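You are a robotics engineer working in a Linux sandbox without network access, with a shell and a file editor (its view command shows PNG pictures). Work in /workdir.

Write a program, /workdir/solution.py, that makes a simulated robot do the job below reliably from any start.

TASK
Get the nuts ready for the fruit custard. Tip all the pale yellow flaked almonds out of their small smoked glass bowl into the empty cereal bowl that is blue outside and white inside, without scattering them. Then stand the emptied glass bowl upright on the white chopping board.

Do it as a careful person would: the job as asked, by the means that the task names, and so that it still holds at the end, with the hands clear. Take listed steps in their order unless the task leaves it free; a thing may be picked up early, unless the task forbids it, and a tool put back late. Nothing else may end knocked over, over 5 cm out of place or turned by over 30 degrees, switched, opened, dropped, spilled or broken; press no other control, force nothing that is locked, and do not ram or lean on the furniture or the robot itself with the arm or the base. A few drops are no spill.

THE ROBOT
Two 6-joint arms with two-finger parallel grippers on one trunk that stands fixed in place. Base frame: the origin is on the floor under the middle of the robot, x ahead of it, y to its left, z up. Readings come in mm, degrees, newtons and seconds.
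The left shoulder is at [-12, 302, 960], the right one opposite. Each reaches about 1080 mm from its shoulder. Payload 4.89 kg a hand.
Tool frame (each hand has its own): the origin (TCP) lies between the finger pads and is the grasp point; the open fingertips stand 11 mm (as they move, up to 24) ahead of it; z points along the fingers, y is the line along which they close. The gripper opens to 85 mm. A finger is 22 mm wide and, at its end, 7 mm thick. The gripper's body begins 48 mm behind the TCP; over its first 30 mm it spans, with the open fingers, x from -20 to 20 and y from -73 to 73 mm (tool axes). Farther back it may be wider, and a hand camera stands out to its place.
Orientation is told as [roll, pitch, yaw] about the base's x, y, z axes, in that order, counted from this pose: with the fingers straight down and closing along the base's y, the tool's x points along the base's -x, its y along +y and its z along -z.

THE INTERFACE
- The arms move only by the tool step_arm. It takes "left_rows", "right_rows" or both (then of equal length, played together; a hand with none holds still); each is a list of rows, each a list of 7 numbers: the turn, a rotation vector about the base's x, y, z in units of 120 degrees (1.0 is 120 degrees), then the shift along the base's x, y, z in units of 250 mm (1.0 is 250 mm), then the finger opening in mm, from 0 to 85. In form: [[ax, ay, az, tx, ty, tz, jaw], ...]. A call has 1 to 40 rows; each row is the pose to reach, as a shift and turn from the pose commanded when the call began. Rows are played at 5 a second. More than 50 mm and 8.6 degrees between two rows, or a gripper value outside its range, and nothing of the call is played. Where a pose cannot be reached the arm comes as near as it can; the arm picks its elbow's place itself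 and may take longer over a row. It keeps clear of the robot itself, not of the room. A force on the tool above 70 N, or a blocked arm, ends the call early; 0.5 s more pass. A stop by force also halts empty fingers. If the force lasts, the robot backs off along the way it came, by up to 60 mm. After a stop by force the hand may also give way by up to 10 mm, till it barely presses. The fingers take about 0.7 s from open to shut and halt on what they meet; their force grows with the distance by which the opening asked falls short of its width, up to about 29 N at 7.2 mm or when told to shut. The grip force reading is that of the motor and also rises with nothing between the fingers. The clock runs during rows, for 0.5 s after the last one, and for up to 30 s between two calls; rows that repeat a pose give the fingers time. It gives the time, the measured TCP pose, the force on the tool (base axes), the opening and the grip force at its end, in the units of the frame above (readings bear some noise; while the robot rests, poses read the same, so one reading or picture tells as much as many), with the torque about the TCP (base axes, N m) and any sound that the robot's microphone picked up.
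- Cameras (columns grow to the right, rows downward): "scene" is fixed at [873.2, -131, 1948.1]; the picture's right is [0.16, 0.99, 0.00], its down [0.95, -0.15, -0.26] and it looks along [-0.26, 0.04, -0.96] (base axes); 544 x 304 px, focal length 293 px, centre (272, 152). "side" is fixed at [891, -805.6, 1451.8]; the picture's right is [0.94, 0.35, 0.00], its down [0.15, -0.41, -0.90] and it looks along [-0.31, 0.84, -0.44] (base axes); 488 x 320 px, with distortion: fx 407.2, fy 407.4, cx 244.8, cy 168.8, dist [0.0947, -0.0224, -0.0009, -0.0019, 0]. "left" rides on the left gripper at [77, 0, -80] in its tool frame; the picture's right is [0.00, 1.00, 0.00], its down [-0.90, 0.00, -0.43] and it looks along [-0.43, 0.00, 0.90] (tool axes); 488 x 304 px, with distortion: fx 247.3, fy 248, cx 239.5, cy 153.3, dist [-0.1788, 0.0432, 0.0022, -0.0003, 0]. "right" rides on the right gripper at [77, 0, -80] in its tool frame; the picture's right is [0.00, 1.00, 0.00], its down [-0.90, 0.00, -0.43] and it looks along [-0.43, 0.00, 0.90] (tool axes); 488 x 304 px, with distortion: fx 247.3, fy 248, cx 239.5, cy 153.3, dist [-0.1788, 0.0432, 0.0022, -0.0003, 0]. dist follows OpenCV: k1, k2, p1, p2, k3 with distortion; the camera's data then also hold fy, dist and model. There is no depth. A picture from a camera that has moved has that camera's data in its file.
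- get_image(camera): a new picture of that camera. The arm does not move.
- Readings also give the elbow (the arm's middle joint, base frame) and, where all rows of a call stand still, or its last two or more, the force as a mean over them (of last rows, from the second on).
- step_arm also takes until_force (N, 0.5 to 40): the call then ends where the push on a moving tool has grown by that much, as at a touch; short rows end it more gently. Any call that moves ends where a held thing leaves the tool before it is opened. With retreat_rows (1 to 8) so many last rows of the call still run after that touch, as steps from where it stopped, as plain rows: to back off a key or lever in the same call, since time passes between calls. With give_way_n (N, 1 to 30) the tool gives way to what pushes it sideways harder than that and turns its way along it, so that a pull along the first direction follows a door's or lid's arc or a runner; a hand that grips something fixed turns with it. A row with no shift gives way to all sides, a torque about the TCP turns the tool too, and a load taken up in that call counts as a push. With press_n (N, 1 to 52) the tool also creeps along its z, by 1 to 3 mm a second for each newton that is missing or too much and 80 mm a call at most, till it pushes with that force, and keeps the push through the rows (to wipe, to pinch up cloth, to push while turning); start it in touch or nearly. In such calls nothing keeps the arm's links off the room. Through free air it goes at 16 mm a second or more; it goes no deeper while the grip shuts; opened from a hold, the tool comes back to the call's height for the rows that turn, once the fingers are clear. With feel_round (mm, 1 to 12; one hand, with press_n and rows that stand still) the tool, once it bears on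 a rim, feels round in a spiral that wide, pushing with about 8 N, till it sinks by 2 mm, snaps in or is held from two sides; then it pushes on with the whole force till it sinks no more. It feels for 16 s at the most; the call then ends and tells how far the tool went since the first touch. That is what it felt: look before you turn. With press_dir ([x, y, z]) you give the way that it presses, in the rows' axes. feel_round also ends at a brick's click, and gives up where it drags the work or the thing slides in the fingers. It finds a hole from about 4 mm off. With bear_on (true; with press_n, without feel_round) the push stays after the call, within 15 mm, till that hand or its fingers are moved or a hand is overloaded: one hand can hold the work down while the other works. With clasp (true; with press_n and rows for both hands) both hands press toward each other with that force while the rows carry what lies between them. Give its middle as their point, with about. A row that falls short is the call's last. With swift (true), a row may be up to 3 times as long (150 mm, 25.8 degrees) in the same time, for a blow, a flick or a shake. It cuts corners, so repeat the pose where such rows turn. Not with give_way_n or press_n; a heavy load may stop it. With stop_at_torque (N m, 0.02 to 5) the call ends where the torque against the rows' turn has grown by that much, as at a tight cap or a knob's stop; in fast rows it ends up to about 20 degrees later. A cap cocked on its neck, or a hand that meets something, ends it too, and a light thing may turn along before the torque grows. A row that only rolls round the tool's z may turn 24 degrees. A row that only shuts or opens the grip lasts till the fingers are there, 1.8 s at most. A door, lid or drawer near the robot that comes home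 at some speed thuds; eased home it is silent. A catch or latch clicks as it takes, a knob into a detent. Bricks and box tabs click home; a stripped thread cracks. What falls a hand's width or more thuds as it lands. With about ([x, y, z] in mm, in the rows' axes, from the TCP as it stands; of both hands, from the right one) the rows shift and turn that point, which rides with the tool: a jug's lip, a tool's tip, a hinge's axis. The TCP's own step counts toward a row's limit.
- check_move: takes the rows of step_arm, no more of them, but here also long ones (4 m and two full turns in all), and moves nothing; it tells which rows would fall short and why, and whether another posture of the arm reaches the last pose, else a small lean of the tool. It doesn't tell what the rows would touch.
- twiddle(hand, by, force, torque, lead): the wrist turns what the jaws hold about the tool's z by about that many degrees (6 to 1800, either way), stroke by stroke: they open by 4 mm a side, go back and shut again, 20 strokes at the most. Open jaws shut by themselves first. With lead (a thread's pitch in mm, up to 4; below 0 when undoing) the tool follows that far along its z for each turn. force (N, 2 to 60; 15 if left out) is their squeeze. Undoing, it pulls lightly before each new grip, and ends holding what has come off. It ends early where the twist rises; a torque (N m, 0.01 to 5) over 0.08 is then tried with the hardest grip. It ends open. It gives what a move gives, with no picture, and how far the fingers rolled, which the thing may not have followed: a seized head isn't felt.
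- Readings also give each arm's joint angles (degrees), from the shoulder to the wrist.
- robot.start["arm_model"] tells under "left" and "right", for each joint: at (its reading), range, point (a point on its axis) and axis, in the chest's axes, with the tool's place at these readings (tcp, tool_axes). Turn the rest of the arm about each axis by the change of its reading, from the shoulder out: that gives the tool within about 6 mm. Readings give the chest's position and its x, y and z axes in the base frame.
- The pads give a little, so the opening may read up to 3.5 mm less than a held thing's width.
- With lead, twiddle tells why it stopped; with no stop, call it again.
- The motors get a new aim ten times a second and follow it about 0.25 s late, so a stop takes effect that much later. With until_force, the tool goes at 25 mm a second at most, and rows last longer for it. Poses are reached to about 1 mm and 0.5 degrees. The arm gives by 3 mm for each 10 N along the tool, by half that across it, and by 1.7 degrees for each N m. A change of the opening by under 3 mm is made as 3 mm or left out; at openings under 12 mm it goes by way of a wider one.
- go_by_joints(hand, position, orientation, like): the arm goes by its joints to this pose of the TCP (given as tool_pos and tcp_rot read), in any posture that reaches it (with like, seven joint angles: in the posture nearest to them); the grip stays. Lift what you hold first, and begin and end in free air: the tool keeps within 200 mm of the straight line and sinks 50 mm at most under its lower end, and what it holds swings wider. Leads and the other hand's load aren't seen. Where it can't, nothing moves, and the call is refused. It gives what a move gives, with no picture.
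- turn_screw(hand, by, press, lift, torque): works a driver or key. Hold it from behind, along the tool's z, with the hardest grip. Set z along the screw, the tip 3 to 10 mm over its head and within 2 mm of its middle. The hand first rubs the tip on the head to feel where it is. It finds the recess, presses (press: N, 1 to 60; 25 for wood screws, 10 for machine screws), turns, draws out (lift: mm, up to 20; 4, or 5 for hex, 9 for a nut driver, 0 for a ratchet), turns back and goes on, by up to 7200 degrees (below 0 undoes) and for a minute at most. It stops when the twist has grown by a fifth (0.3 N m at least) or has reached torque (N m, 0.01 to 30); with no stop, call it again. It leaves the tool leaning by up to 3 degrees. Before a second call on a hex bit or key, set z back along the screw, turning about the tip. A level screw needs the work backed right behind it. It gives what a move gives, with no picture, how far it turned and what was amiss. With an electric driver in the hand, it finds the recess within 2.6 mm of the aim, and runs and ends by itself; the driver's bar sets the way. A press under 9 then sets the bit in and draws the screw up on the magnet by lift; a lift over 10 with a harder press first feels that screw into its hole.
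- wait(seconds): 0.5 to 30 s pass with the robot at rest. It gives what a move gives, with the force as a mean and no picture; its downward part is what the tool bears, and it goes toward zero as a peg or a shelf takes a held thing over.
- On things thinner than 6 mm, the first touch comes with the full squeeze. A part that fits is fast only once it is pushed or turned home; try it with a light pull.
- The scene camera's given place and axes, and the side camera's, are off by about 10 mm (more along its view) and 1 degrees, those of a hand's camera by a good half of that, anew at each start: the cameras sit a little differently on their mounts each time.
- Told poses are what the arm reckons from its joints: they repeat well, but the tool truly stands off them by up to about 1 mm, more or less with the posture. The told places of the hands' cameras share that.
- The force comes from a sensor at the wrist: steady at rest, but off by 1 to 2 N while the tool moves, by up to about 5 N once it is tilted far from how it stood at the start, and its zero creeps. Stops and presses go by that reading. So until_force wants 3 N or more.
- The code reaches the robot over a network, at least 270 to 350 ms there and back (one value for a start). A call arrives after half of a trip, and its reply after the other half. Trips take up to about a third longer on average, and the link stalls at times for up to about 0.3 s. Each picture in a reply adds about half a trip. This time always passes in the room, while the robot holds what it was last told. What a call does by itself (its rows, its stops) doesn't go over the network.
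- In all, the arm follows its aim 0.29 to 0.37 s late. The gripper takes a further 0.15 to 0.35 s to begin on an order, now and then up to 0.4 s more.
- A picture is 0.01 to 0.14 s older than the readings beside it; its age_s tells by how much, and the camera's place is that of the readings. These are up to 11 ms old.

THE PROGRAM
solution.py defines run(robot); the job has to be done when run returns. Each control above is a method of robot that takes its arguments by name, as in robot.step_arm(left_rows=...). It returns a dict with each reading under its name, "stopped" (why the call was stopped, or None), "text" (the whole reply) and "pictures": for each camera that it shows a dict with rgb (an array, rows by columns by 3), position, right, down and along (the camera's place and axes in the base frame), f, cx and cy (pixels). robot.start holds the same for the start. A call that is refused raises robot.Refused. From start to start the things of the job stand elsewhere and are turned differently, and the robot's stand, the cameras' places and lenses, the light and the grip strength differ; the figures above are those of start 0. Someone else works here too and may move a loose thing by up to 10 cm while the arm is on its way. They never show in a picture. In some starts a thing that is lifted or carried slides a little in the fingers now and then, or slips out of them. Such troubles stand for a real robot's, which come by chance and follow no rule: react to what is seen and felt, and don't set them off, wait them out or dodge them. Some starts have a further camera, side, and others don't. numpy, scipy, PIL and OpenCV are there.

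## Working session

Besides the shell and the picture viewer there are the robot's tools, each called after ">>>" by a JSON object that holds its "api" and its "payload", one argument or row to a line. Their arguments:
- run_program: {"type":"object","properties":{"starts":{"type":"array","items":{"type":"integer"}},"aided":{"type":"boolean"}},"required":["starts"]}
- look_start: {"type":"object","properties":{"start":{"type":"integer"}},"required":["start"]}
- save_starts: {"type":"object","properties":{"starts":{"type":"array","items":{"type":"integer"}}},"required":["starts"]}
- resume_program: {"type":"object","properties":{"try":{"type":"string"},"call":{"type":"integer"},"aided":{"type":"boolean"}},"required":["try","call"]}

Start 0 reads:
t: 0.0
left_tool_pos: [382.7, 64.2, 1218.9]
left_tcp_rot: [0.0, 0.0, 0.0]
left_ft_force: [0.0, 0.0, 0.0]
left_wrist_torque: [0.0, 0.0, 0.0]
left_opening: 85.2
left_finger_force: 0.0
left_joint angles: [31.6, -3.1, 0.0, 81.8, 78.7, 90.0, 31.6]
left_elbow: [37.2, 426.1, 1384.0]
right_tool_pos: [344.6, -178.7, 1292.6]
right_tcp_rot: [0.0, 0.0, 0.0]
right_ft_force: [0.0, 0.0, 0.0]
right_wrist_torque: [0.0, 0.0, 0.0]
right_opening: 85.2
right_finger_force: 0.1
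right_joint angles: [19.2, -14.7, 0.0, 80.0, 65.3, 89.9, 19.2]
right_elbow: [-44.0, -448.9, 1371.1]
chest position: [-0.1, 0.0, 960.0]
chest axes: [[1.0, 0.0, 0.0], [0.0, 1.0, 0.0], [0.0, 0.0, 1.0]]
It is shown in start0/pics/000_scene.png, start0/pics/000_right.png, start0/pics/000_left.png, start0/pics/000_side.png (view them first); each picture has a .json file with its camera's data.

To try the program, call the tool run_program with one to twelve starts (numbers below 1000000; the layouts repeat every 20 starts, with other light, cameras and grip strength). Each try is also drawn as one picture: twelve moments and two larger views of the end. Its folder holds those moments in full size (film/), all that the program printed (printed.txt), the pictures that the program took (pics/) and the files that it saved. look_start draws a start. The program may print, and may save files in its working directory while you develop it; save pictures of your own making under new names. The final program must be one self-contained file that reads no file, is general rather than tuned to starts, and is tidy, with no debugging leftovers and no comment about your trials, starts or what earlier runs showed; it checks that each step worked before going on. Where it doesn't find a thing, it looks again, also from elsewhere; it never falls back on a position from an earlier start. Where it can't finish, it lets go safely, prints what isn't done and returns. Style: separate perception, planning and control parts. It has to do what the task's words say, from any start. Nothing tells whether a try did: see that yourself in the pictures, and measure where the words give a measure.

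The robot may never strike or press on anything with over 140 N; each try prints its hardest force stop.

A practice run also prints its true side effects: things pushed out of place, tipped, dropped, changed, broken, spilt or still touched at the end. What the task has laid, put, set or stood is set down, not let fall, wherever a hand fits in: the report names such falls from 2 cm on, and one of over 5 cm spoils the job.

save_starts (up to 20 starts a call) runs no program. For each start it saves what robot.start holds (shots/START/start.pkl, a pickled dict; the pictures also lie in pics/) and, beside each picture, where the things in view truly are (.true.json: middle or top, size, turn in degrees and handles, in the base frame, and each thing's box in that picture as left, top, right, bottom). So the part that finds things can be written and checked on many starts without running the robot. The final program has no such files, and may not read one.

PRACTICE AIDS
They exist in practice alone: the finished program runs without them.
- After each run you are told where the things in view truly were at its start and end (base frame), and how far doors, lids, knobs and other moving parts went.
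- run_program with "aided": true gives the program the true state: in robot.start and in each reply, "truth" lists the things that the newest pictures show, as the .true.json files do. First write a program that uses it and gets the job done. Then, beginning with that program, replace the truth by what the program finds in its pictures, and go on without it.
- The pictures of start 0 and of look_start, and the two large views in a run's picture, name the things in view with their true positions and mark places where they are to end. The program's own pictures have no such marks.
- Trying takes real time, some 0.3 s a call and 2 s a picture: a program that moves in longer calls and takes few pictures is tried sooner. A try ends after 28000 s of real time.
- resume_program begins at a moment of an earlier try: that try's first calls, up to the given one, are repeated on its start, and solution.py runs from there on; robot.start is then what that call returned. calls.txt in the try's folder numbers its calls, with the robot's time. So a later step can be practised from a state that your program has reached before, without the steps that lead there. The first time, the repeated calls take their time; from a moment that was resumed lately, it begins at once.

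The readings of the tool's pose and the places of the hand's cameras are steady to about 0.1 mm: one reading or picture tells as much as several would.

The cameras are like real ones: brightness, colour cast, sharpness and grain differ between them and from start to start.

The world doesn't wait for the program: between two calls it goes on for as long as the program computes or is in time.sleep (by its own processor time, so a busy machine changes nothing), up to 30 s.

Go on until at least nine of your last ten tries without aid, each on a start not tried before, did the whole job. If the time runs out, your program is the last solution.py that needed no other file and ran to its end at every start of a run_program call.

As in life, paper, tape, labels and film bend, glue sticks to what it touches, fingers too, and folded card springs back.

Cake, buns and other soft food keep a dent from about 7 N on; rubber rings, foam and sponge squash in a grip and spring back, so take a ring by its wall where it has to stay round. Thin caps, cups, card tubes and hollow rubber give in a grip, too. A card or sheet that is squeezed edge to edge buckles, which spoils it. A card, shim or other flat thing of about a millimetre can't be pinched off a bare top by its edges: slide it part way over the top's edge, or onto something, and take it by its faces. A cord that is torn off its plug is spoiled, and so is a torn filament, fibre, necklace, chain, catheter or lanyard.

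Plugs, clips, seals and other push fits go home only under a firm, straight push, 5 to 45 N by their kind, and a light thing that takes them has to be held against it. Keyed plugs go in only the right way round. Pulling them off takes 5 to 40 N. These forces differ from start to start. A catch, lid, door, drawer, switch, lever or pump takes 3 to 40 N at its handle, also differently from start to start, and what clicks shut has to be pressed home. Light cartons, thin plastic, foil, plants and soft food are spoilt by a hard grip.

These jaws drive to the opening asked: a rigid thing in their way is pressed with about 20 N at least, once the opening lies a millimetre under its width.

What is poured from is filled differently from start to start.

```bash
cd /workdir; ls -laR . | head -50; cat start0/pics/*.json; nproc; free -g; python3 -c "import cv2,numpy,scipy,PIL;print(cv2.__version__,numpy.__version__,scipy.__version__,PIL.__version__)"; pip list 2>/dev/null
```

```text
.:
total 16
drwxr-xr-x  4 agent agent 4096 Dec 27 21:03 .
drwxr-xr-x 22 root  root  4096 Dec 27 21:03 ..
drwxr-xr-x  2 agent agent 4096 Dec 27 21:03 pics
drwxr-xr-x  3 agent agent 4096 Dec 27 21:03 start0

./pics:
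total 8
drwxr-xr-x 2 agent agent 4096 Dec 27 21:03 .
drwxr-xr-x 4 agent agent 4096 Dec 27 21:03 ..

./start0:
total 12
drwxr-xr-x 3 agent agent 4096 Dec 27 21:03 .
drwxr-xr-x 4 agent agent 4096 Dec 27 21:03 ..
drwxr-xr-x 2 agent agent 4096 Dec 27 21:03 pics

./start0/pics:
total 896
drwxr-xr-x 2 agent agent   4096 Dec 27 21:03 .
drwxr-xr-x 3 agent agent   4096 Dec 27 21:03 ..
-rw-r--r-- 1 agent agent    271 Jan  1  1970 000_left.json
-rw-r--r-- 1 agent agent 198755 Jan  1  1970 000_left.png
-rw-r--r-- 1 agent agent    269 Jan  1  1970 000_right.json
-rw-r--r-- 1 agent agent 218397 Jan  1  1970 000_right.png
-rw-r--r-- 1 agent agent    193 Jan  1  1970 000_scene.json
-rw-r--r-- 1 agent agent 251320 Jan  1  1970 000_scene.png
-rw-r--r-- 1 agent agent    275 Jan  1  1970 000_side.json
-rw-r--r-- 1 agent agent 217071 Jan  1  1970 000_side.png
{"position": [305.6, 64.4, 1299.1], "right": [-0.0002, 1.0, -0.0004], "down": [0.902, 0.0004, 0.4318], "along": [0.4318, -0.0003, -0.902], "f": 247.3, "cx": 239.5, "cy": 153.3, "fy": 248.0, "dist": [-0.1788, 0.0432, 0.0022, -0.0003, 0], "model": "radial", "age_s": 0.109}{"position": [267.9, -178.6, 1372.9], "right": [-0.0, 1.0, 0.0004], "down": [0.9024, -0.0002, 0.431], "along": [0.431, 0.0003, -0.9024], "f": 247.3, "cx": 239.5, "cy": 153.3, "fy": 248.0, "dist": [-0.1788, 0.0432, 0.0022, -0.0003, 0], "model": "radial", "age_s": 0.122}{"position": [873.2, -131.0, 1948.1], "right": [0.1575, 0.9875, 0.0], "down": [0.9528, -0.152, -0.2628], "along": [-0.2595, 0.0414, -0.9649], "f": 293.4, "cx": 272.0, "cy": 152.0, "age_s": 0.1}{"position": [891.0, -805.6, 1451.8], "right": [0.9368, 0.3499, 0.0], "down": [0.1541, -0.4126, -0.8978], "along": [-0.3141, 0.841, -0.4405], "f": 407.2, "cx": 244.8, "cy": 168.8, "fy": 407.4, "dist": [0.0947, -0.0224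, -0.0009, -0.0019, 0], "model": "radial", "age_s": 0.127}2
               total        used        free      shared  buff/cache   available
Mem:               3           0           3           0           0           3
Swap:              0           0           0
4.12.0 2.3.5 1.16.1 12.3.0
```

View /workdir/start0/pics/000_scene.png

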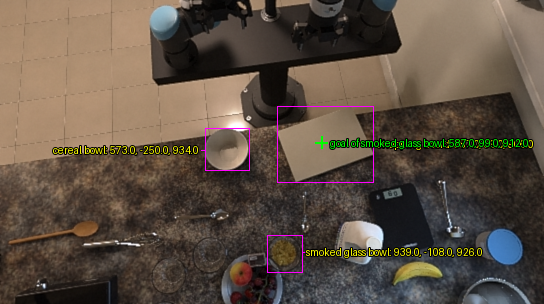

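View /workdir/start0/pics/000_side.png

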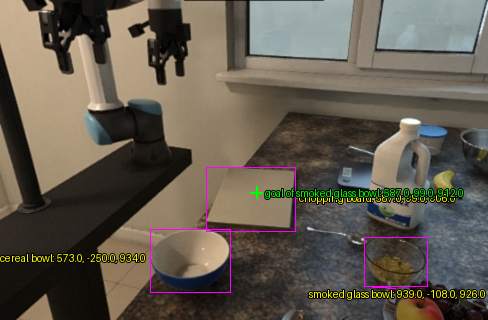

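View /workdir/start0/pics/000_left.png

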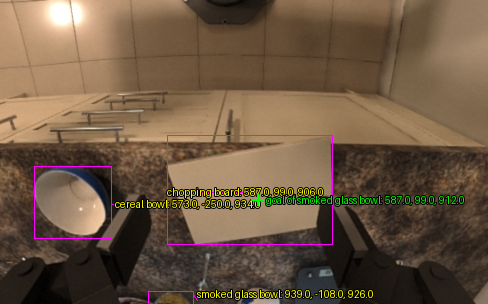

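View /workdir/start0/pics/000_right.png

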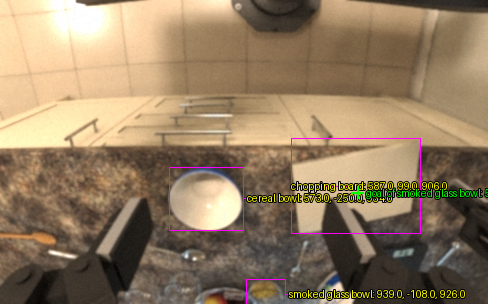

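>>> {"api": "save_starts", "payload": {
  "starts": [0,1,2,3,4,5,6,7,8,9,10,11,12,13,14,15,16,17,18,19]
}}

```text
shots/0: start.pkl, pics/000_scene.true.json, pics/000_right.true.json, pics/000_left.true.json, pics/000_side.true.json
shots/1: start.pkl, pics/000_scene.true.json, pics/000_right.true.json, pics/000_left.true.json, pics/000_side.true.json
shots/2: start.pkl, pics/000_scene.true.json, pics/000_right.true.json, pics/000_left.true.json, pics/000_side.true.json
shots/3: start.pkl, pics/000_scene.true.json, pics/000_right.true.json, pics/000_left.true.json, pics/000_side.true.json
shots/4: start.pkl, pics/000_scene.true.json, pics/000_right.true.json, pics/000_left.true.json, pics/000_side.true.json
shots/5: start.pkl, pics/000_scene.true.json, pics/000_right.true.json, pics/000_left.true.json, pics/000_side.true.json
shots/6: start.pkl, pics/000_scene.true.json, pics/000_right.true.json, pics/000_left.true.json, pics/000_side.true.json
shots/7: start.pkl, pics/000_scene.true.json, pics/000_right.true.json, pics/000_left.true.json, pics/000_side.true.json
shots/8: start.pkl, pics/000_scene.true.json, pics/000_right.true.json, pics/000_left.true.json, pics/000_side.true.json
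shots/9: start.pkl, pics/000_scene.true.json, pics/000_right.true.json, pics/000_left.true.json, pics/000_side.true.json
shots/10: start.pkl, pics/000_scene.true.json, pics/000_right.true.json, pics/000_left.true.json, pics/000_side.true.json
shots/11: start.pkl, pics/000_scene.true.json, pics/000_right.true.json, pics/000_left.true.json, pics/000_side.true.json
shots/12: start.pkl, pics/000_scene.true.json, pics/000_right.true.json, pics/000_left.true.json, pics/000_side.true.json
shots/13: start.pkl, pics/000_scene.true.json, pics/000_right.true.json, pics/000_left.true.json, pics/000_side.true.json
shots/14: start.pkl, pics/000_scene.true.json, pics/000_right.true.json, pics/000_left.true.json, pics/000_side.true.json
shots/15: start.pkl, pics/000_scene.true.json, pics/000_right.true.json, pics/000_left.true.json, pics/000_side.true.json
shots/16: start.pkl, pics/000_scene.true.json, pics/000_right.true.json, pics/000_left.true.json, pics/000_side.true.json
shots/17: start.pkl, pics/000_scene.true.json, pics/000_right.true.json, pics/000_left.true.json, pics/000_side.true.json
shots/18: start.pkl, pics/000_scene.true.json, pics/000_right.true.json, pics/000_left.true.json, pics/000_side.true.json
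shots/19: start.pkl, pics/000_scene.true.json, pics/000_right.true.json, pics/000_left.true.json, pics/000_side.true.json
```

```bash
cd /workdir; ls -R shots/0; cat shots/0/pics/000_scene.true.json; echo; python3 -c "
import pickle,pprint
d=pickle.load(open('shots/0/start.pkl','rb'))
for k,v in d.items():
    if k=='pictures':
        for c,p in v.items():
            print(c,{a:(b if a!='rgb' else (b.shape,b.dtype)) for a,b in p.items()})
    else: print(k,repr(v))
"
```

```text
shots/0:
pics
start.pkl

shots/0/pics:
000_left.json
000_left.png
000_left.true.json
000_right.json
000_right.png
000_right.true.json
000_scene.json
000_scene.png
000_scene.true.json
000_side.json
000_side.png
000_side.true.json
{"time_s": 0.0, "things": [{"name": "smoked glass bowl", "centre": [939.0, -108.0, 926.0], "size": [111.0, 109.0, 53.0], "yaw": -90.0, "tilt": 0, "foot_top_z": [900.0, 953.0], "box": [267, 235, 302, 272]}, {"name": "cereal bowl", "centre": [573.0, -250.0, 934.0], "size": [150.0, 148.0, 68.0], "yaw": 153.0, "tilt": 0, "foot_top_z": [900.0, 968.0], "box": [205, 128, 249, 170]}, {"name": "chopping board", "top": [587.0, 99.0, 912.0], "size": [240.0, 160.0], "yaw": -79.0}, {"name": "chopping board", "centre": [587.0, 99.0, 906.0], "size": [300.0, 200.0, 12.0], "yaw": -79.0, "tilt": 0, "foot_top_z": [900.0, 912.0], "box": [277, 106, 373, 182]}]}
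stopped None
text 't: 0.0\nleft_tool_pos: [382.7, 64.2, 1218.9]\nleft_tcp_rot: [0.0, 0.0, 0.0]\nleft_ft_force: [0.0, 0.0, 0.0]\nleft_wrist_torque: [0.0, 0.0, 0.0]\nleft_opening: 85.2\nleft_finger_force: 0.0\nleft_joint angles: [31.6, -3.1, 0.0, 81.8, 78.7, 90.0, 31.6]\nleft_elbow: [37.2, 426.1, 1384.0]\nright_tool_pos: [344.6, -178.7, 1292.6]\nright_tcp_rot: [0.0, 0.0, 0.0]\nright_ft_force: [0.0, 0.0, 0.0]\nright_wrist_torque: [0.0, 0.0, 0.0]\nright_opening: 85.2\nright_finger_force: 0.1\nright_joint angles: [19.2, -14.7, 0.0, 80.0, 65.3, 89.9, 19.2]\nright_elbow: [-44.0, -448.9, 1371.1]\nchest position: [-0.1, 0.0, 960.0]\nchest axes: [[1.0, 0.0, 0.0], [0.0, 1.0, 0.0], [0.0, 0.0, 1.0]]'
t 0.0
left_tool_pos [382.7, 64.2, 1218.9]
left_tcp_rot [0.0, 0.0, 0.0]
left_ft_force [0.0, 0.0, 0.0]
left_wrist_torque [0.0, 0.0, 0.0]
left_opening 85.2
left_finger_force 0.0
left_joint angles [31.6, -3.1, 0.0, 81.8, 78.7, 90.0, 31.6]
left_elbow [37.2, 426.1, 1384.0]
right_tool_pos [344.6, -178.7, 1292.6]
right_tcp_rot [0.0, 0.0, 0.0]
right_ft_force [0.0, 0.0, 0.0]
right_wrist_torque [0.0, 0.0, 0.0]
right_opening 85.2
right_finger_force 0.1
right_joint angles [19.2, -14.7, 0.0, 80.0, 65.3, 89.9, 19.2]
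right_elbow [-44.0, -448.9, 1371.1]
chest position [-0.1, 0.0, 960.0]
chest axes [[1.0, 0.0, 0.0], [0.0, 1.0, 0.0], [0.0, 0.0, 1.0]]
scene {'position': array([ 873.2, -131. , 1948.1]), 'right': array([0.1575, 0.9875, 0.    ]), 'down': array([ 0.9528, -0.152 , -0.2628]), 'along': array([-0.2595,  0.0414, -0.9649]), 'f': 293.4, 'cx': 272.0, 'cy': 152.0, 'age_s': 0.1, 'rgb': ((304, 544, 3), dtype('uint8'))}
right {'position': array([ 267.9, -178.6, 1372.9]), 'right': array([-0.e+00,  1.e+00,  4.e-04]), 'down': array([ 9.024e-01, -2.000e-04,  4.310e-01]), 'along': array([ 4.310e-01,  3.000e-04, -9.024e-01]), 'f': 247.3, 'cx': 239.5, 'cy': 153.3, 'fy': 248.0, 'dist': array([-0.1788,  0.0432,  0.0022, -0.0003,  0.    ]), 'model': 'radial', 'age_s': 0.122, 'rgb': ((304, 488, 3), dtype('uint8'))}
left {'position': array([ 305.6,   64.4, 1299.1]), 'right': array([-2.e-04,  1.e+00, -4.e-04]), 'down': array([9.020e-01, 4.000e-04, 4.318e-01]), 'along': array([ 4.318e-01, -3.000e-04, -9.020e-01]), 'f': 247.3, 'cx': 239.5, 'cy': 153.3, 'fy': 248.0, 'dist': array([-0.1788,  0.0432,  0.0022, -0.0003,  0.    ]), 'model': 'radial', 'age_s': 0.109, 'rgb': ((304, 488, 3), dtype('uint8'))}
side {'position': array([ 891. , -805.6, 1451.8]), 'right': array([0.9368, 0.3499, 0.    ]), 'down': array([ 0.1541, -0.4126, -0.8978]), 'along': array([-0.3141,  0.841 , -0.4405]), 'f': 407.2, 'cx': 244.8, 'cy': 168.8, 'fy': 407.4, 'dist': array([ 0.0947, -0.0224, -0.0009, -0.0019,  0.    ]), 'model': 'radial', 'age_s': 0.127, 'rgb': ((320, 488, 3), dtype('uint8'))}
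arm_model {'left': {'at': [31.59, -3.11, 0.0, 81.84, 78.71, 90.0, 31.6], 'range': [[-170.0, 170.0], [-95.0, 112.0], [0.0, 0.0], [2.0, 164.0], [-66.0, 273.0], [-170.0, 170.0], [-175.0, 175.0]], 'point': [[60.0, 420.0, 0.0], [-12.3, 302.4, 0.0], [-12.3, 302.4, 0.0], [36.7, 426.1, 424.4], [364.2, 224.7, 500.9], [297.7, 116.5, 500.9], [382.8, 64.2, 400.9]], 'axis': [[0.0, 0.0, -1.0], [0.5238, 0.8518, 0.0], [0.0, 0.0, 0.0], [0.5238, 0.8518, 0.0], [-0.5238, -0.8518, 0.0], [0.8518, -0.5238, -0.0004], [0.0003, -0.0003, 1.0]], 'slides': [False, False, False, False, False, False, False], 'tcp': [382.8, 64.2, 258.8], 'tool_axes': [[-1.0, -0.0001, 0.0003], [-0.0001, 1.0, 0.0003], [-0.0003, 0.0003, -1.0]]}, 'right': {'at': [19.23, -14.71, 0.0, 80.03, 65.28, 89.94, 19.22], 'range': [[-170.0, 170.0], [-95.0, 112.0], [0.0, 0.0], [2.0, 164.0], [-66.0, 273.0], [-170.0, 170.0], [-175.0, 175.0]], 'point': [[60.0, -420.0, 0.0], [14.6, -289.7, 0.0], [14.6, -289.7, 0.0], [-44.2, -448.9, 411.1], [292.1, -331.7, 574.8], [250.3, -211.7, 574.8], [344.6, -178.7, 474.7]], 'axis': [[0.0, 0.0, 1.0], [-0.3293, 0.9442, 0.0], [0.0, 0.0, 0.0], [-0.3293, 0.9442, 0.0], [0.3293, -0.9442, 0.0], [-0.9442, -0.3293, 0.0005], [-0.0009, 0.0008, -1.0]], 'slides': [False, False, False, False, False, False, False], 'tcp': [344.5, -178.6, 332.7], 'tool_axes': [[-1.0, -0.0002, 0.0009], [-0.0002, 1.0, 0.0008], [-0.0009, 0.0008, -1.0]]}}
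```

```bash
cd /workdir; cat > summ.py <<'E'
import pickle,json,glob,sys,numpy as np,cv2,os
for s in map(int,sys.argv[1:]):
    d=pickle.load(open(f'shots/{s}/start.pkl','rb'))
    th={}
    for f in glob.glob(f'shots/{s}/pics/*.true.json'):
        for t in json.load(open(f))['things']:
            if 'centre' in t: th[t['name']]=t
    print(s,list(d['pictures']),'L',d['left_tool_pos'],d['left_tcp_rot'],'R',d['right_tool_pos'],d['right_tcp_rot'],'chest',d['chest position'], 'scene',d['pictures']['scene']['position'],d['pictures']['scene']['f'],d['pictures']['scene']['rgb'].shape,d['pictures']['left']['rgb'].shape,d['pictures']['left']['f'])
    for n,t in sorted(th.items()): print('    ',n,t['centre'],t['size'],t['yaw'],t['foot_top_z'])
E
python3 summ.py $(seq 0 19)
python3 -c "
import cv2,numpy as np
for k in range(5):
    ims=[cv2.resize(cv2.imread(f'shots/{s}/pics/000_scene.png'),(952,532),interpolation=cv2.INTER_CUBIC) for s in range(4*k,4*k+4)]
    for i,im in enumerate(ims): cv2.putText(im,str(4*k+i),(5,25),0,1,(0,255,0),2)
    cv2.imwrite(f'pics/m{k}.png',np.vstack([np.hstack(ims[:2]),np.hstack(ims[2:])]))
"
```

```text
0 ['scene', 'right', 'left', 'side'] L [382.7, 64.2, 1218.9] [0.0, 0.0, 0.0] R [344.6, -178.7, 1292.6] [0.0, 0.0, 0.0] chest [-0.1, 0.0, 960.0] scene [ 873.2 -131.  1948.1] 293.4 (304, 544, 3) (304, 488, 3) 247.3
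     cereal bowl [573.0, -250.0, 934.0] [150.0, 148.0, 68.0] 153.0 [900.0, 968.0]
     chopping board [587.0, 99.0, 906.0] [300.0, 200.0, 12.0] -79.0 [900.0, 912.0]
     smoked glass bowl [939.0, -108.0, 926.0] [111.0, 109.0, 53.0] -90.0 [900.0, 953.0]
1 ['scene', 'right', 'left', 'side'] L [366.0, 129.5, 1291.8] [0.0, 0.0, 0.0] R [450.6, -332.1, 1252.9] [0.1, 0.0, 0.2] chest [-0.0, -0.1, 959.9] scene [ 858.    -4.5 1943.1] 300.9 (304, 544, 3) (304, 488, 3) 247.3
     cereal bowl [552.0, -189.0, 934.0] [150.0, 148.0, 68.0] -75.0 [900.0, 968.0]
     chopping board [545.0, 97.0, 906.0] [300.0, 200.0, 12.0] -105.0 [900.0, 912.0]
     smoked glass bowl [889.0, -158.0, 926.0] [111.0, 109.0, 53.0] -90.0 [900.0, 953.0]
2 ['scene', 'right', 'left', 'side'] L [458.0, 125.0, 1219.5] [0.0, -0.2, -0.1] R [329.9, -204.0, 1306.6] [0.0, 0.0, 0.0] chest [0.1, -0.0, 960.0] scene [ 716.8   40.5 1958.5] 296.8 (304, 544, 3) (304, 488, 3) 247.3
     cereal bowl [457.0, -213.0, 934.0] [150.0, 148.0, 68.0] 160.0 [900.0, 968.0]
     chopping board [499.0, 96.0, 906.0] [300.0, 200.0, 12.0] 78.0 [900.0, 912.0]Traceback (most recent call last):
  File "/workdir/summ.py", line 9, in <module>
    for n,t in sorted(th.items()): print('    ',n,t['centre'],t['size'],t['yaw'],t['foot_top_z'])
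                                                              ~^^^^^^^^
KeyError: 'size'
```

View /workdir/pics/m0.png

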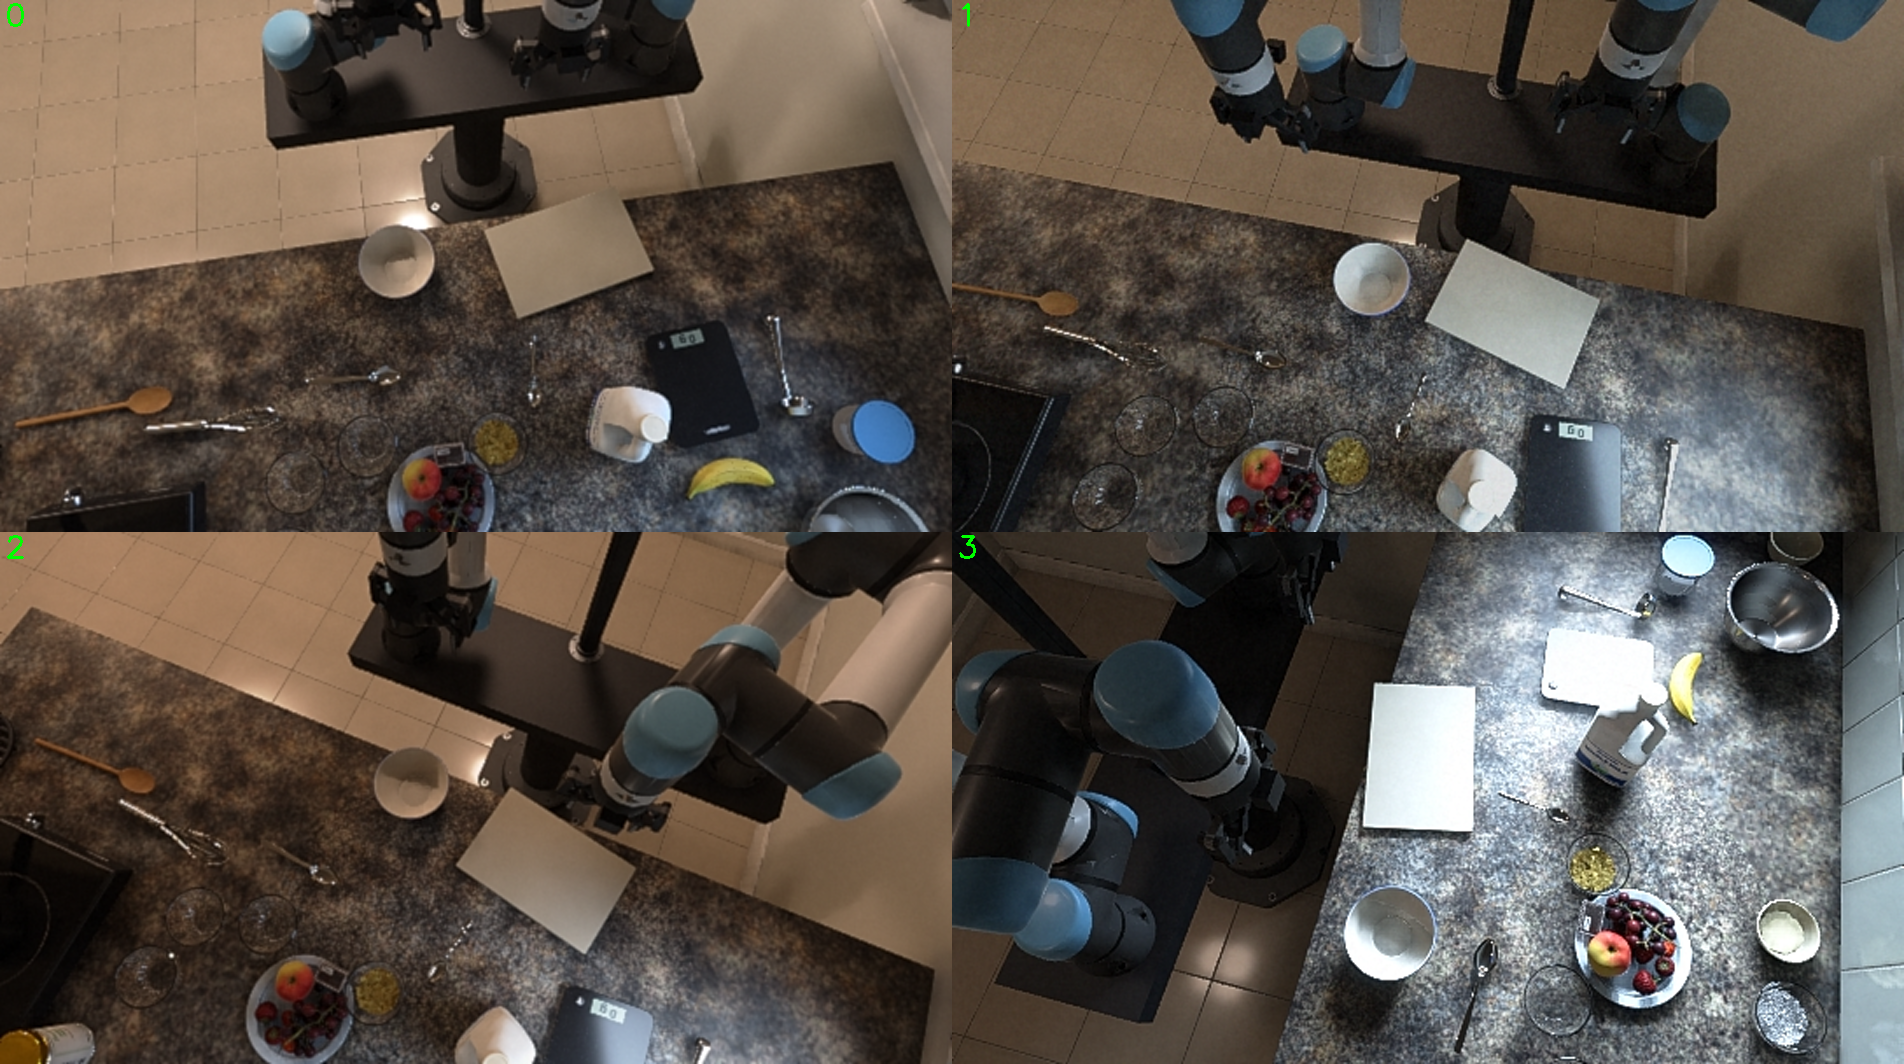

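```bash
cd /workdir; sed -i "s/if 'centre' in t: th\[t\['name'\]\]=t/if 'size' in t and 'centre' in t: th[t['name']]=t/" summ.py; python3 summ.py $(seq 0 19); cat shots/2/pics/*.true.json
```

```text
0 ['scene', 'right', 'left', 'side'] L [382.7, 64.2, 1218.9] [0.0, 0.0, 0.0] R [344.6, -178.7, 1292.6] [0.0, 0.0, 0.0] chest [-0.1, 0.0, 960.0] scene [ 873.2 -131.  1948.1] 293.4 (304, 544, 3) (304, 488, 3) 247.3
     cereal bowl [573.0, -250.0, 934.0] [150.0, 148.0, 68.0] 153.0 [900.0, 968.0]
     chopping board [587.0, 99.0, 906.0] [300.0, 200.0, 12.0] -79.0 [900.0, 912.0]
     smoked glass bowl [939.0, -108.0, 926.0] [111.0, 109.0, 53.0] -90.0 [900.0, 953.0]
1 ['scene', 'right', 'left', 'side'] L [366.0, 129.5, 1291.8] [0.0, 0.0, 0.0] R [450.6, -332.1, 1252.9] [0.1, 0.0, 0.2] chest [-0.0, -0.1, 959.9] scene [ 858.    -4.5 1943.1] 300.9 (304, 544, 3) (304, 488, 3) 247.3
     cereal bowl [552.0, -189.0, 934.0] [150.0, 148.0, 68.0] -75.0 [900.0, 968.0]
     chopping board [545.0, 97.0, 906.0] [300.0, 200.0, 12.0] -105.0 [900.0, 912.0]
     smoked glass bowl [889.0, -158.0, 926.0] [111.0, 109.0, 53.0] -90.0 [900.0, 953.0]
2 ['scene', 'right', 'left', 'side'] L [458.0, 125.0, 1219.5] [0.0, -0.2, -0.1] R [329.9, -204.0, 1306.6] [0.0, 0.0, 0.0] chest [0.1, -0.0, 960.0] scene [ 716.8   40.5 1958.5] 296.8 (304, 544, 3) (304, 488, 3) 247.3
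     cereal bowl [457.0, -213.0, 934.0] [150.0, 148.0, 68.0] 160.0 [900.0, 968.0]
     chopping board [499.0, 96.0, 906.0] [300.0, 200.0, 12.0] 78.0 [900.0, 912.0]
     lid [838.0, 118.0, 1139.0] [42.0, 42.0, 14.0] -24.0 [1132.0, 1146.0]
     milk bottle [838.0, 118.0, 1021.0] [118.0, 92.0, 243.0] -24.0 [900.0, 1143.0]
     smoked glass bowl [839.0, -109.0, 926.0] [111.0, 109.0, 53.0] -90.0 [900.0, 953.0]
     teaspoon [718.0, -15.0, 907.0] [140.0, 29.0, 14.0] -10.0 [900.0, 914.0]
3 ['scene', 'right', 'left', 'side'] L [379.5, 80.4, 1271.7] [0.0, 0.0, -0.1] R [406.7, -243.9, 1270.5] [0.0, 0.0, 0.0] chest [0.0, 0.0, 959.9] scene [ 655.5 -409.2 1929.7] 338.2 (304, 544, 3) (304, 488, 3) 247.3
     cereal bowl [575.0, -307.0, 934.0] [150.0, 148.0, 68.0] 137.0 [900.0, 968.0]
     chopping board [540.0, 35.0, 906.0] [300.0, 200.0, 12.0] -79.0 [900.0, 912.0]
     smoked glass bowl [889.0, -109.0, 926.0] [111.0, 109.0, 53.0] -90.0 [900.0, 953.0]
4 ['scene', 'right', 'left', 'side'] L [379.0, 84.7, 1295.7] [0.0, 0.0, 0.0] R [472.3, -301.0, 1239.5] [0.0, 0.0, 0.0] chest [-0.0, 0.0, 960.0] scene [ 708.    33.8 2039.3] 349.4 (304, 544, 3) (304, 488, 3) 247.3
     cereal bowl [589.0, -342.0, 934.0] [150.0, 148.0, 68.0] -6.0 [900.0, 968.0]
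     chopping board [562.0, 186.0, 906.0] [300.0, 200.0, 12.0] -70.0 [900.0, 912.0]
     smoked glass bowl [889.0, -158.0, 926.0] [111.0, 109.0, 53.0] -90.0 [900.0, 953.0]
     spoon [732.0, -415.0, 909.0] [189.0, 39.0, 18.0] 85.0 [900.0, 918.0]
5 ['scene', 'right', 'left', 'side'] L [516.5, 216.6, 1218.5] [0.0, 0.1, -0.1] R [406.1, -244.0, 1270.9] [0.0, 0.0, 0.0] chest [-0.2, 0.1, 959.9] scene [ 836.2 -143.6 1988.9] 301.0 (304, 544, 3) (304, 488, 3) 247.3
     cereal bowl [545.0, -237.0, 934.0] [150.0, 148.0, 68.0] -132.0 [900.0, 968.0]
     chopping board [533.0, 242.0, 906.0] [300.0, 200.0, 12.0] 100.0 [900.0, 912.0]
     lid [888.0, 118.0, 1139.0] [42.0, 42.0, 14.0] -24.0 [1132.0, 1146.0]
     milk bottle [888.0, 118.0, 1021.0] [118.0, 92.0, 243.0] -24.0 [900.0, 1143.0]
     smoked glass bowl [889.0, -109.0, 926.0] [111.0, 109.0, 53.0] -90.0 [900.0, 953.0]
6 ['scene', 'right', 'left', 'side'] L [361.8, 140.2, 1301.7] [0.0, 0.0, 0.0] R [360.3, -143.9, 1297.1] [0.2, 0.0, 0.1] chest [-0.2, 0.1, 959.9] scene [ 786.3  265.4 1919.3] 395.9 (304, 544, 3) (304, 488, 3) 247.3
     cereal bowl [494.0, -102.0, 934.0] [150.0, 148.0, 68.0] -167.0 [900.0, 968.0]
     chopping board [525.0, 170.0, 906.0] [300.0, 200.0, 12.0] -90.0 [900.0, 912.0]
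     smoked glass bowl [839.0, -58.0, 926.0] [111.0, 109.0, 53.0] -90.0 [900.0, 953.0]
7 ['scene', 'right', 'left', 'side'] L [356.5, 153.5, 1309.2] [0.0, 0.0, 0.0] R [414.5, -230.7, 1289.6] [0.0, 0.0, 0.0] chest [-0.1, -0.2, 960.1] scene [ 777.6 -227.3 1943. ] 278.2 (304, 544, 3) (304, 488, 3) 247.3
     cereal bowl [506.0, -146.0, 934.0] [150.0, 148.0, 68.0] -81.0 [900.0, 968.0]
     smoked glass bowl [889.0, -109.0, 926.0] [111.0, 109.0, 53.0] -90.0 [900.0, 953.0]
8 ['scene', 'right', 'left', 'side'] L [349.1, 169.0, 1320.4] [0.0, 0.0, 0.0] R [516.3, -217.9, 1219.3] [0.0, 0.0, 0.0] chest [-0.0, 0.1, 960.1] scene [ 803.3  -40.8 1981. ] 291.3 (304, 544, 3) (304, 488, 3) 247.3
     cereal bowl [540.0, -134.0, 934.0] [150.0, 148.0, 68.0] -83.0 [900.0, 968.0]
     smoked glass bowl [889.0, -109.0, 926.0] [111.0, 109.0, 53.0] -90.0 [900.0, 953.0]
     spoon [732.0, -365.0, 909.0] [189.0, 39.0, 18.0] 85.0 [900.0, 918.0]
9 ['scene', 'right', 'left', 'side'] L [377.4, 90.4, 1247.7] [0.0, 0.0, 0.0] R [354.8, -156.7, 1313.2] [0.2, -0.1, -0.2] chest [-0.2, 0.1, 960.0] scene [ 824.2  -24.  2012. ] 296.8 (304, 544, 3) (304, 488, 3) 247.3
     cereal bowl [545.0, -138.0, 934.0] [150.0, 148.0, 68.0] 178.0 [900.0, 968.0]
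     chopping board [615.0, 138.0, 906.0] [300.0, 200.0, 12.0] -83.0 [900.0, 912.0]
     smoked glass bowl [939.0, -158.0, 926.0] [111.0, 109.0, 53.0] -90.0 [900.0, 953.0]
10 ['scene', 'right', 'left', 'side'] L [381.1, 72.4, 1294.2] [0.0, 0.0, 0.0] R [349.4, -167.9, 1318.0] [0.0, 0.0, 0.0] chest [0.1, -0.1, 960.1] scene [ 912.7  173.4 1989.1] 368.4 (304, 544, 3) (304, 488, 3) 247.3
     cereal bowl [641.0, -316.0, 934.0] [150.0, 148.0, 68.0] -14.0 [900.0, 968.0]
     smoked glass bowl [939.0, -158.0, 926.0] [111.0, 109.0, 53.0] -90.0 [900.0, 953.0]
11 ['scene', 'right', 'left', 'side'] L [364.0, 134.7, 1321.1] [0.0, 0.0, 0.0] R [487.3, -277.6, 1219.3] [0.0, -0.1, 0.0] chest [0.1, 0.0, 960.1] scene [ 643.6  -27.2 2014.5] 261.5 (304, 544, 3) (304, 488, 3) 247.3
     cereal bowl [505.0, -244.0, 934.0] [150.0, 148.0, 68.0] 159.0 [900.0, 968.0]
     chopping board [472.0, 232.0, 906.0] [300.0, 200.0, 12.0] 93.0 [900.0, 912.0]
     smoked glass bowl [839.0, -159.0, 926.0] [111.0, 109.0, 53.0] -90.0 [900.0, 953.0]
     spoon [682.0, -415.0, 909.0] [189.0, 39.0, 18.0] 85.0 [900.0, 918.0]
12 ['scene', 'right', 'left', 'side'] L [381.9, 69.5, 1281.5] [0.0, 0.0, 0.0] R [391.2, -266.6, 1308.4] [0.0, 0.0, 0.2] chest [-0.1, 0.0, 959.9] scene [ 667.2 -226.2 2014.3] 270.8 (304, 544, 3) (304, 488, 3) 247.3
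     cereal bowl [585.0, -387.0, 934.0] [150.0, 148.0, 68.0] 68.0 [900.0, 968.0]
     chopping board [528.0, 82.0, 906.0] [300.0, 200.0, 12.0] 96.0 [900.0, 912.0]
     smoked glass bowl [889.0, -158.0, 926.0] [111.0, 109.0, 53.0] -90.0 [900.0, 953.0]
13 ['scene', 'right', 'left', 'side'] L [368.9, 120.7, 1266.1] [0.0, 0.0, 0.1] R [353.3, -159.9, 1314.2] [0.1, 0.0, 0.0] chest [0.1, 0.1, 960.1] scene [ 832.2 -251.5 1934.1] 278.2 (304, 544, 3) (304, 488, 3) 247.3
     cereal bowl [633.0, -227.0, 934.0] [150.0, 148.0, 68.0] 75.0 [900.0, 968.0]
     chopping board [603.0, 159.0, 906.0] [300.0, 200.0, 12.0] 77.0 [900.0, 912.0]
     smoked glass bowl [939.0, -158.0, 926.0] [111.0, 109.0, 53.0] -90.0 [900.0, 953.0]
14 ['scene', 'right', 'left', 'side'] L [376.3, 95.1, 1268.5] [0.0, 0.0, 0.0] R [335.9, -193.3, 1338.7] [0.0, -0.1, 0.0] chest [0.1, -0.2, 960.2] scene [ 879.4   78.8 1964.3] 324.3 (304, 544, 3) (304, 488, 3) 247.3
     cereal bowl [611.0, -360.0, 934.0] [150.0, 148.0, 68.0] 1.0 [900.0, 968.0]
     chopping board [553.0, 139.0, 906.0] [300.0, 200.0, 12.0] -97.0 [900.0, 912.0]
     smoked glass bowl [889.0, -109.0, 926.0] [111.0, 109.0, 53.0] -90.0 [900.0, 953.0]
15 ['scene', 'right', 'left', 'side'] L [369.1, 119.9, 1256.4] [0.0, 0.0, 0.0] R [324.2, -212.6, 1337.6] [0.0, 0.0, 0.0] chest [-0.1, -0.1, 959.9] scene [ 723.   -91.9 1958.6] 318.6 (304, 544, 3) (304, 488, 3) 247.3
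     cereal bowl [521.0, -225.0, 934.0] [150.0, 148.0, 68.0] -142.0 [900.0, 968.0]
     chopping board [506.0, 133.0, 906.0] [300.0, 200.0, 12.0] 83.0 [900.0, 912.0]
     smoked glass bowl [839.0, -109.0, 926.0] [111.0, 109.0, 53.0] -90.0 [900.0, 953.0]
16 ['scene', 'right', 'left', 'side'] L [373.4, 106.9, 1240.7] [-0.1, -0.2, -0.1] R [416.0, -228.3, 1274.5] [0.0, -0.1, -0.1] chest [0.1, 0.1, 960.0] scene [ 897.1    8.  1927.2] 351.9 (304, 544, 3) (304, 488, 3) 247.3
     cereal bowl [541.0, -294.0, 934.0] [150.0, 148.0, 68.0] 50.0 [900.0, 968.0]
     chopping board [575.0, 120.0, 906.0] [300.0, 200.0, 12.0] -90.0 [900.0, 912.0]
     smoked glass bowl [889.0, -109.0, 926.0] [111.0, 109.0, 53.0] -90.0 [900.0, 953.0]
17 ['scene', 'right', 'left', 'side'] L [439.3, 178.6, 1218.9] [0.0, 0.0, 0.0] R [327.7, -207.5, 1339.7] [0.0, 0.0, 0.0] chest [-0.0, -0.1, 960.1] scene [ 885.3   30.2 1950. ] 293.7 (304, 544, 3) (304, 488, 3) 247.3
     cereal bowl [572.0, -174.0, 934.0] [150.0, 148.0, 68.0] 86.0 [900.0, 968.0]
     chopping board [575.0, 120.0, 906.0] [300.0, 200.0, 12.0] -90.0 [900.0, 912.0]
     smoked glass bowl [889.0, -109.0, 926.0] [111.0, 109.0, 53.0] -90.0 [900.0, 953.0]
18 ['scene', 'right', 'left', 'side'] L [380.5, 74.0, 1293.1] [0.0, 0.0, 0.0] R [412.3, -234.8, 1285.1] [0.0, 0.0, 0.0] chest [0.0, -0.0, 960.0] scene [ 894.3 -102.6 1903.6] 293.0 (304, 544, 3) (304, 488, 3) 247.3
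     cereal bowl [528.0, -259.0, 934.0] [150.0, 148.0, 68.0] 134.0 [900.0, 968.0]
     chopping board [509.0, 63.0, 906.0] [300.0, 200.0, 12.0] 98.0 [900.0, 912.0]
     smoked glass bowl [839.0, -109.0, 926.0] [111.0, 109.0, 53.0] -90.0 [900.0, 953.0]
19 ['scene', 'right', 'left', 'side'] L [367.3, 122.4, 1316.1] [0.0, 0.0, 0.0] R [381.0, -282.3, 1326.2] [0.0, 0.0, 0.0] chest [0.2, -0.0, 959.9] scene [ 956.2 -203.  1960.4] 296.0 (304, 544, 3) (304, 488, 3) 247.3
     cereal bowl [565.0, -308.0, 934.0] [150.0, 148.0, 68.0] 102.0 [900.0, 968.0]
     smoked glass bowl [889.0, -158.0, 926.0] [111.0, 109.0, 53.0] -90.0 [900.0, 953.0]
{"time_s": 0.0, "things": [{"name": "smoked glass bowl", "centre": [839.0, -109.0, 926.0], "size": [111.0, 109.0, 53.0], "yaw": -90.0, "tilt": 0, "foot_top_z": [900.0, 953.0], "box": [136, 252, 163, 291]}, {"name": "cereal bowl", "centre": [457.0, -213.0, 934.0], "size": [150.0, 148.0, 68.0], "yaw": 160.0, "tilt": 0, "foot_top_z": [900.0, 968.0], "box": [-15, 57, 77, 155]}, {"name": "chopping board", "top": [499.0, 96.0, 912.0], "size": [240.0, 160.0], "yaw": 78.0}, {"name": "chopping board", "centre": [499.0, 96.0, 906.0], "size": [300.0, 200.0, 12.0], "yaw": 78.0, "tilt": 0, "foot_top_z": [900.0, 912.0], "box": [132, 41, 326, 184]}, {"name": "lid", "centre": [838.0, 118.0, 1139.0], "size": [42.0, 42.0, 14.0], "yaw": -24.0, "tilt": 0, "foot_top_z": [1132.0, 1146.0]}, {"name": "kitchen scale tare button", "centre": [708.0, 239.0, 919.0], "handles": [[708.0, 239.0, 921.0]], "moves": "slides", "axis": [0.0, 0.0, -1.0], "now": -0.0, "shut_open": [0.0, 2.0], "box": [292, 217, 302, 225]}, {"name": "milk bottle", "centre": [838.0, 118.0, 1021.0], "size": [118.0, 92.0, 243.0], "yaw": -24.0, "tilt": 0, "foot_top_z": [900.0, 1143.0], "handles": [[878.0, 100.0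, 1047.0]], "box": [209, 240, 271, 330]}, {"name": "teaspoon", "centre": [718.0, -15.0, 907.0], "size": [140.0, 29.0, 14.0], "yaw": -10.0, "tilt": 0, "foot_top_z": [900.0, 914.0], "handles": [[699.0, -12.0, 907.0]], "box": [165, 192, 179, 246]}]}{"time_s": 0.0, "things": [{"name": "smoked glass bowl", "centre": [839.0, -109.0, 926.0], "size": [111.0, 109.0, 53.0], "yaw": -90.0, "tilt": 0, "foot_top_z": [900.0, 953.0], "box": [257, 258, 298, 293]}, {"name": "cereal bowl", "centre": [457.0, -213.0, 934.0], "size": [150.0, 148.0, 68.0], "yaw": 160.0, "tilt": 0, "foot_top_z": [900.0, 968.0], "box": [197, 118, 278, 191]}, {"name": "chopping board", "top": [499.0, 96.0, 912.0], "size": [240.0, 160.0], "yaw": 78.0}, {"name": "chopping board", "centre": [499.0, 96.0, 906.0], "size": [300.0, 200.0, 12.0], "yaw": 78.0, "tilt": 0, "foot_top_z": [900.0, 912.0], "box": [299, 105, 443, 212]}, {"name": "lid", "centre": [838.0, 118.0, 1139.0], "size": [42.0, 42.0, 14.0], "yaw": -24.0, "tilt": 0, "foot_top_z": [1132.0, 1146.0]}, {"name": "kitchen scale tare button", "centre": [708.0, 239.0, 919.0], "handles": [[708.0, 239.0, 921.0]], "moves": "slides", "axis": [0.0, 0.0, -1.0], "now": -0.0, "shut_open": [0.0, 2.0], "box": [400, 230, 407, 236]}, {"name": "milk bottle", "centre": [838.0, 118.0, 1021.0], "size": [118.0, 92.0, 243.0], "yaw": -24.0, "tilt": 0, "foot_top_z": [900.0, 1143.0], "handles": [[878.0, 100.0, 1047.0]], "box": [327, 263, 368, 327]}, {"name": "teaspoon", "centre": [718.0, -15.0, 907.0], "size": [140.0, 29.0, 14.0], "yaw": -10.0, "tilt": 0, "foot_top_z": [900.0, 914.0], "handles": [[699.0, -12.0, 907.0]], "box": [302, 215, 323, 256]}]}{"time_s": 0.0, "things": [{"name": "smoked glass bowl", "centre": [839.0, -109.0, 926.0], "size": [111.0, 109.0, 53.0], "yaw": -90.0, "tilt":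 0, "foot_top_z": [900.0, 953.0], "box": [196, 245, 232, 282]}, {"name": "cereal bowl", "centre": [457.0, -213.0, 934.0], "size": [150.0, 148.0, 68.0], "yaw": 160.0, "tilt": 0, "foot_top_z": [900.0, 968.0], "box": [214, 123, 257, 164]}, {"name": "chopping board", "top": [499.0, 96.0, 912.0], "size": [240.0, 160.0], "yaw": 78.0}, {"name": "chopping board", "centre": [499.0, 96.0, 906.0], "size": [300.0, 200.0, 12.0], "yaw": 78.0, "tilt": 0, "foot_top_z": [900.0, 912.0], "box": [261, 146, 364, 241]}, {"name": "lid", "centre": [838.0, 118.0, 1139.0], "size": [42.0, 42.0, 14.0], "yaw": -24.0, "tilt": 0, "foot_top_z": [1132.0, 1146.0], "box": [275, 296, 292, 304]}, {"name": "kitchen scale tare button", "centre": [708.0, 239.0, 919.0], "handles": [[708.0, 239.0, 921.0]], "moves": "slides", "axis": [0.0, 0.0, -1.0], "now": -0.0, "shut_open": [0.0, 2.0]}, {"name": "milk bottle", "centre": [838.0, 118.0, 1021.0], "size": [118.0, 92.0, 243.0], "yaw": -24.0, "tilt": 0, "foot_top_z": [900.0, 1143.0], "handles": [[878.0, 100.0, 1047.0]], "box": [260, 271, 306, 304]}, {"name": "teaspoon", "centre": [718.0, -15.0, 907.0], "size": [140.0, 29.0, 14.0], "yaw": -10.0, "tilt": 0, "foot_top_z": [900.0, 914.0], "handles": [[699.0, -12.0, 907.0]], "box": [245, 221, 270, 258]}]}{"time_s": 0.0, "things": [{"name": "smoked glass bowl", "centre": [839.0, -109.0, 926.0], "size": [111.0, 109.0, 53.0], "yaw": -90.0, "tilt": 0, "foot_top_z": [900.0, 953.0], "box": [351, 188, 400, 222]}, {"name": "cereal bowl", "centre": [457.0, -213.0, 934.0], "size": [150.0, 148.0, 68.0], "yaw": 160.0, "tilt": 0, "foot_top_z": [900.0, 968.0], "box": [223, 243, 309, 312]}, {"name": "chopping board", "top": [499.0, 96.0, 912.0], "size": [240.0, 160.0], "yaw": 78.0}, {"name": "chopping board", "centre": [499.0, 96.0, 906.0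], "size": [300.0, 200.0, 12.0], "yaw": 78.0, "tilt": 0, "foot_top_z": [900.0, 912.0], "box": [159, 181, 271, 260]}, {"name": "lid", "centre": [838.0, 118.0, 1139.0], "size": [42.0, 42.0, 14.0], "yaw": -24.0, "tilt": 0, "foot_top_z": [1132.0, 1146.0], "box": [310, 96, 326, 106]}, {"name": "kitchen scale tare button", "centre": [708.0, 239.0, 919.0], "handles": [[708.0, 239.0, 921.0]], "moves": "slides", "axis": [0.0, 0.0, -1.0], "now": -0.0, "shut_open": [0.0, 2.0]}, {"name": "milk bottle", "centre": [838.0, 118.0, 1021.0], "size": [118.0, 92.0, 243.0], "yaw": -24.0, "tilt": 0, "foot_top_z": [900.0, 1143.0], "handles": [[878.0, 100.0, 1047.0]], "box": [290, 105, 337, 189]}, {"name": "teaspoon", "centre": [718.0, -15.0, 907.0], "size": [140.0, 29.0, 14.0], "yaw": -10.0, "tilt": 0, "foot_top_z": [900.0, 914.0], "handles": [[699.0, -12.0, 907.0]], "box": [283, 204, 334, 218]}]}
```

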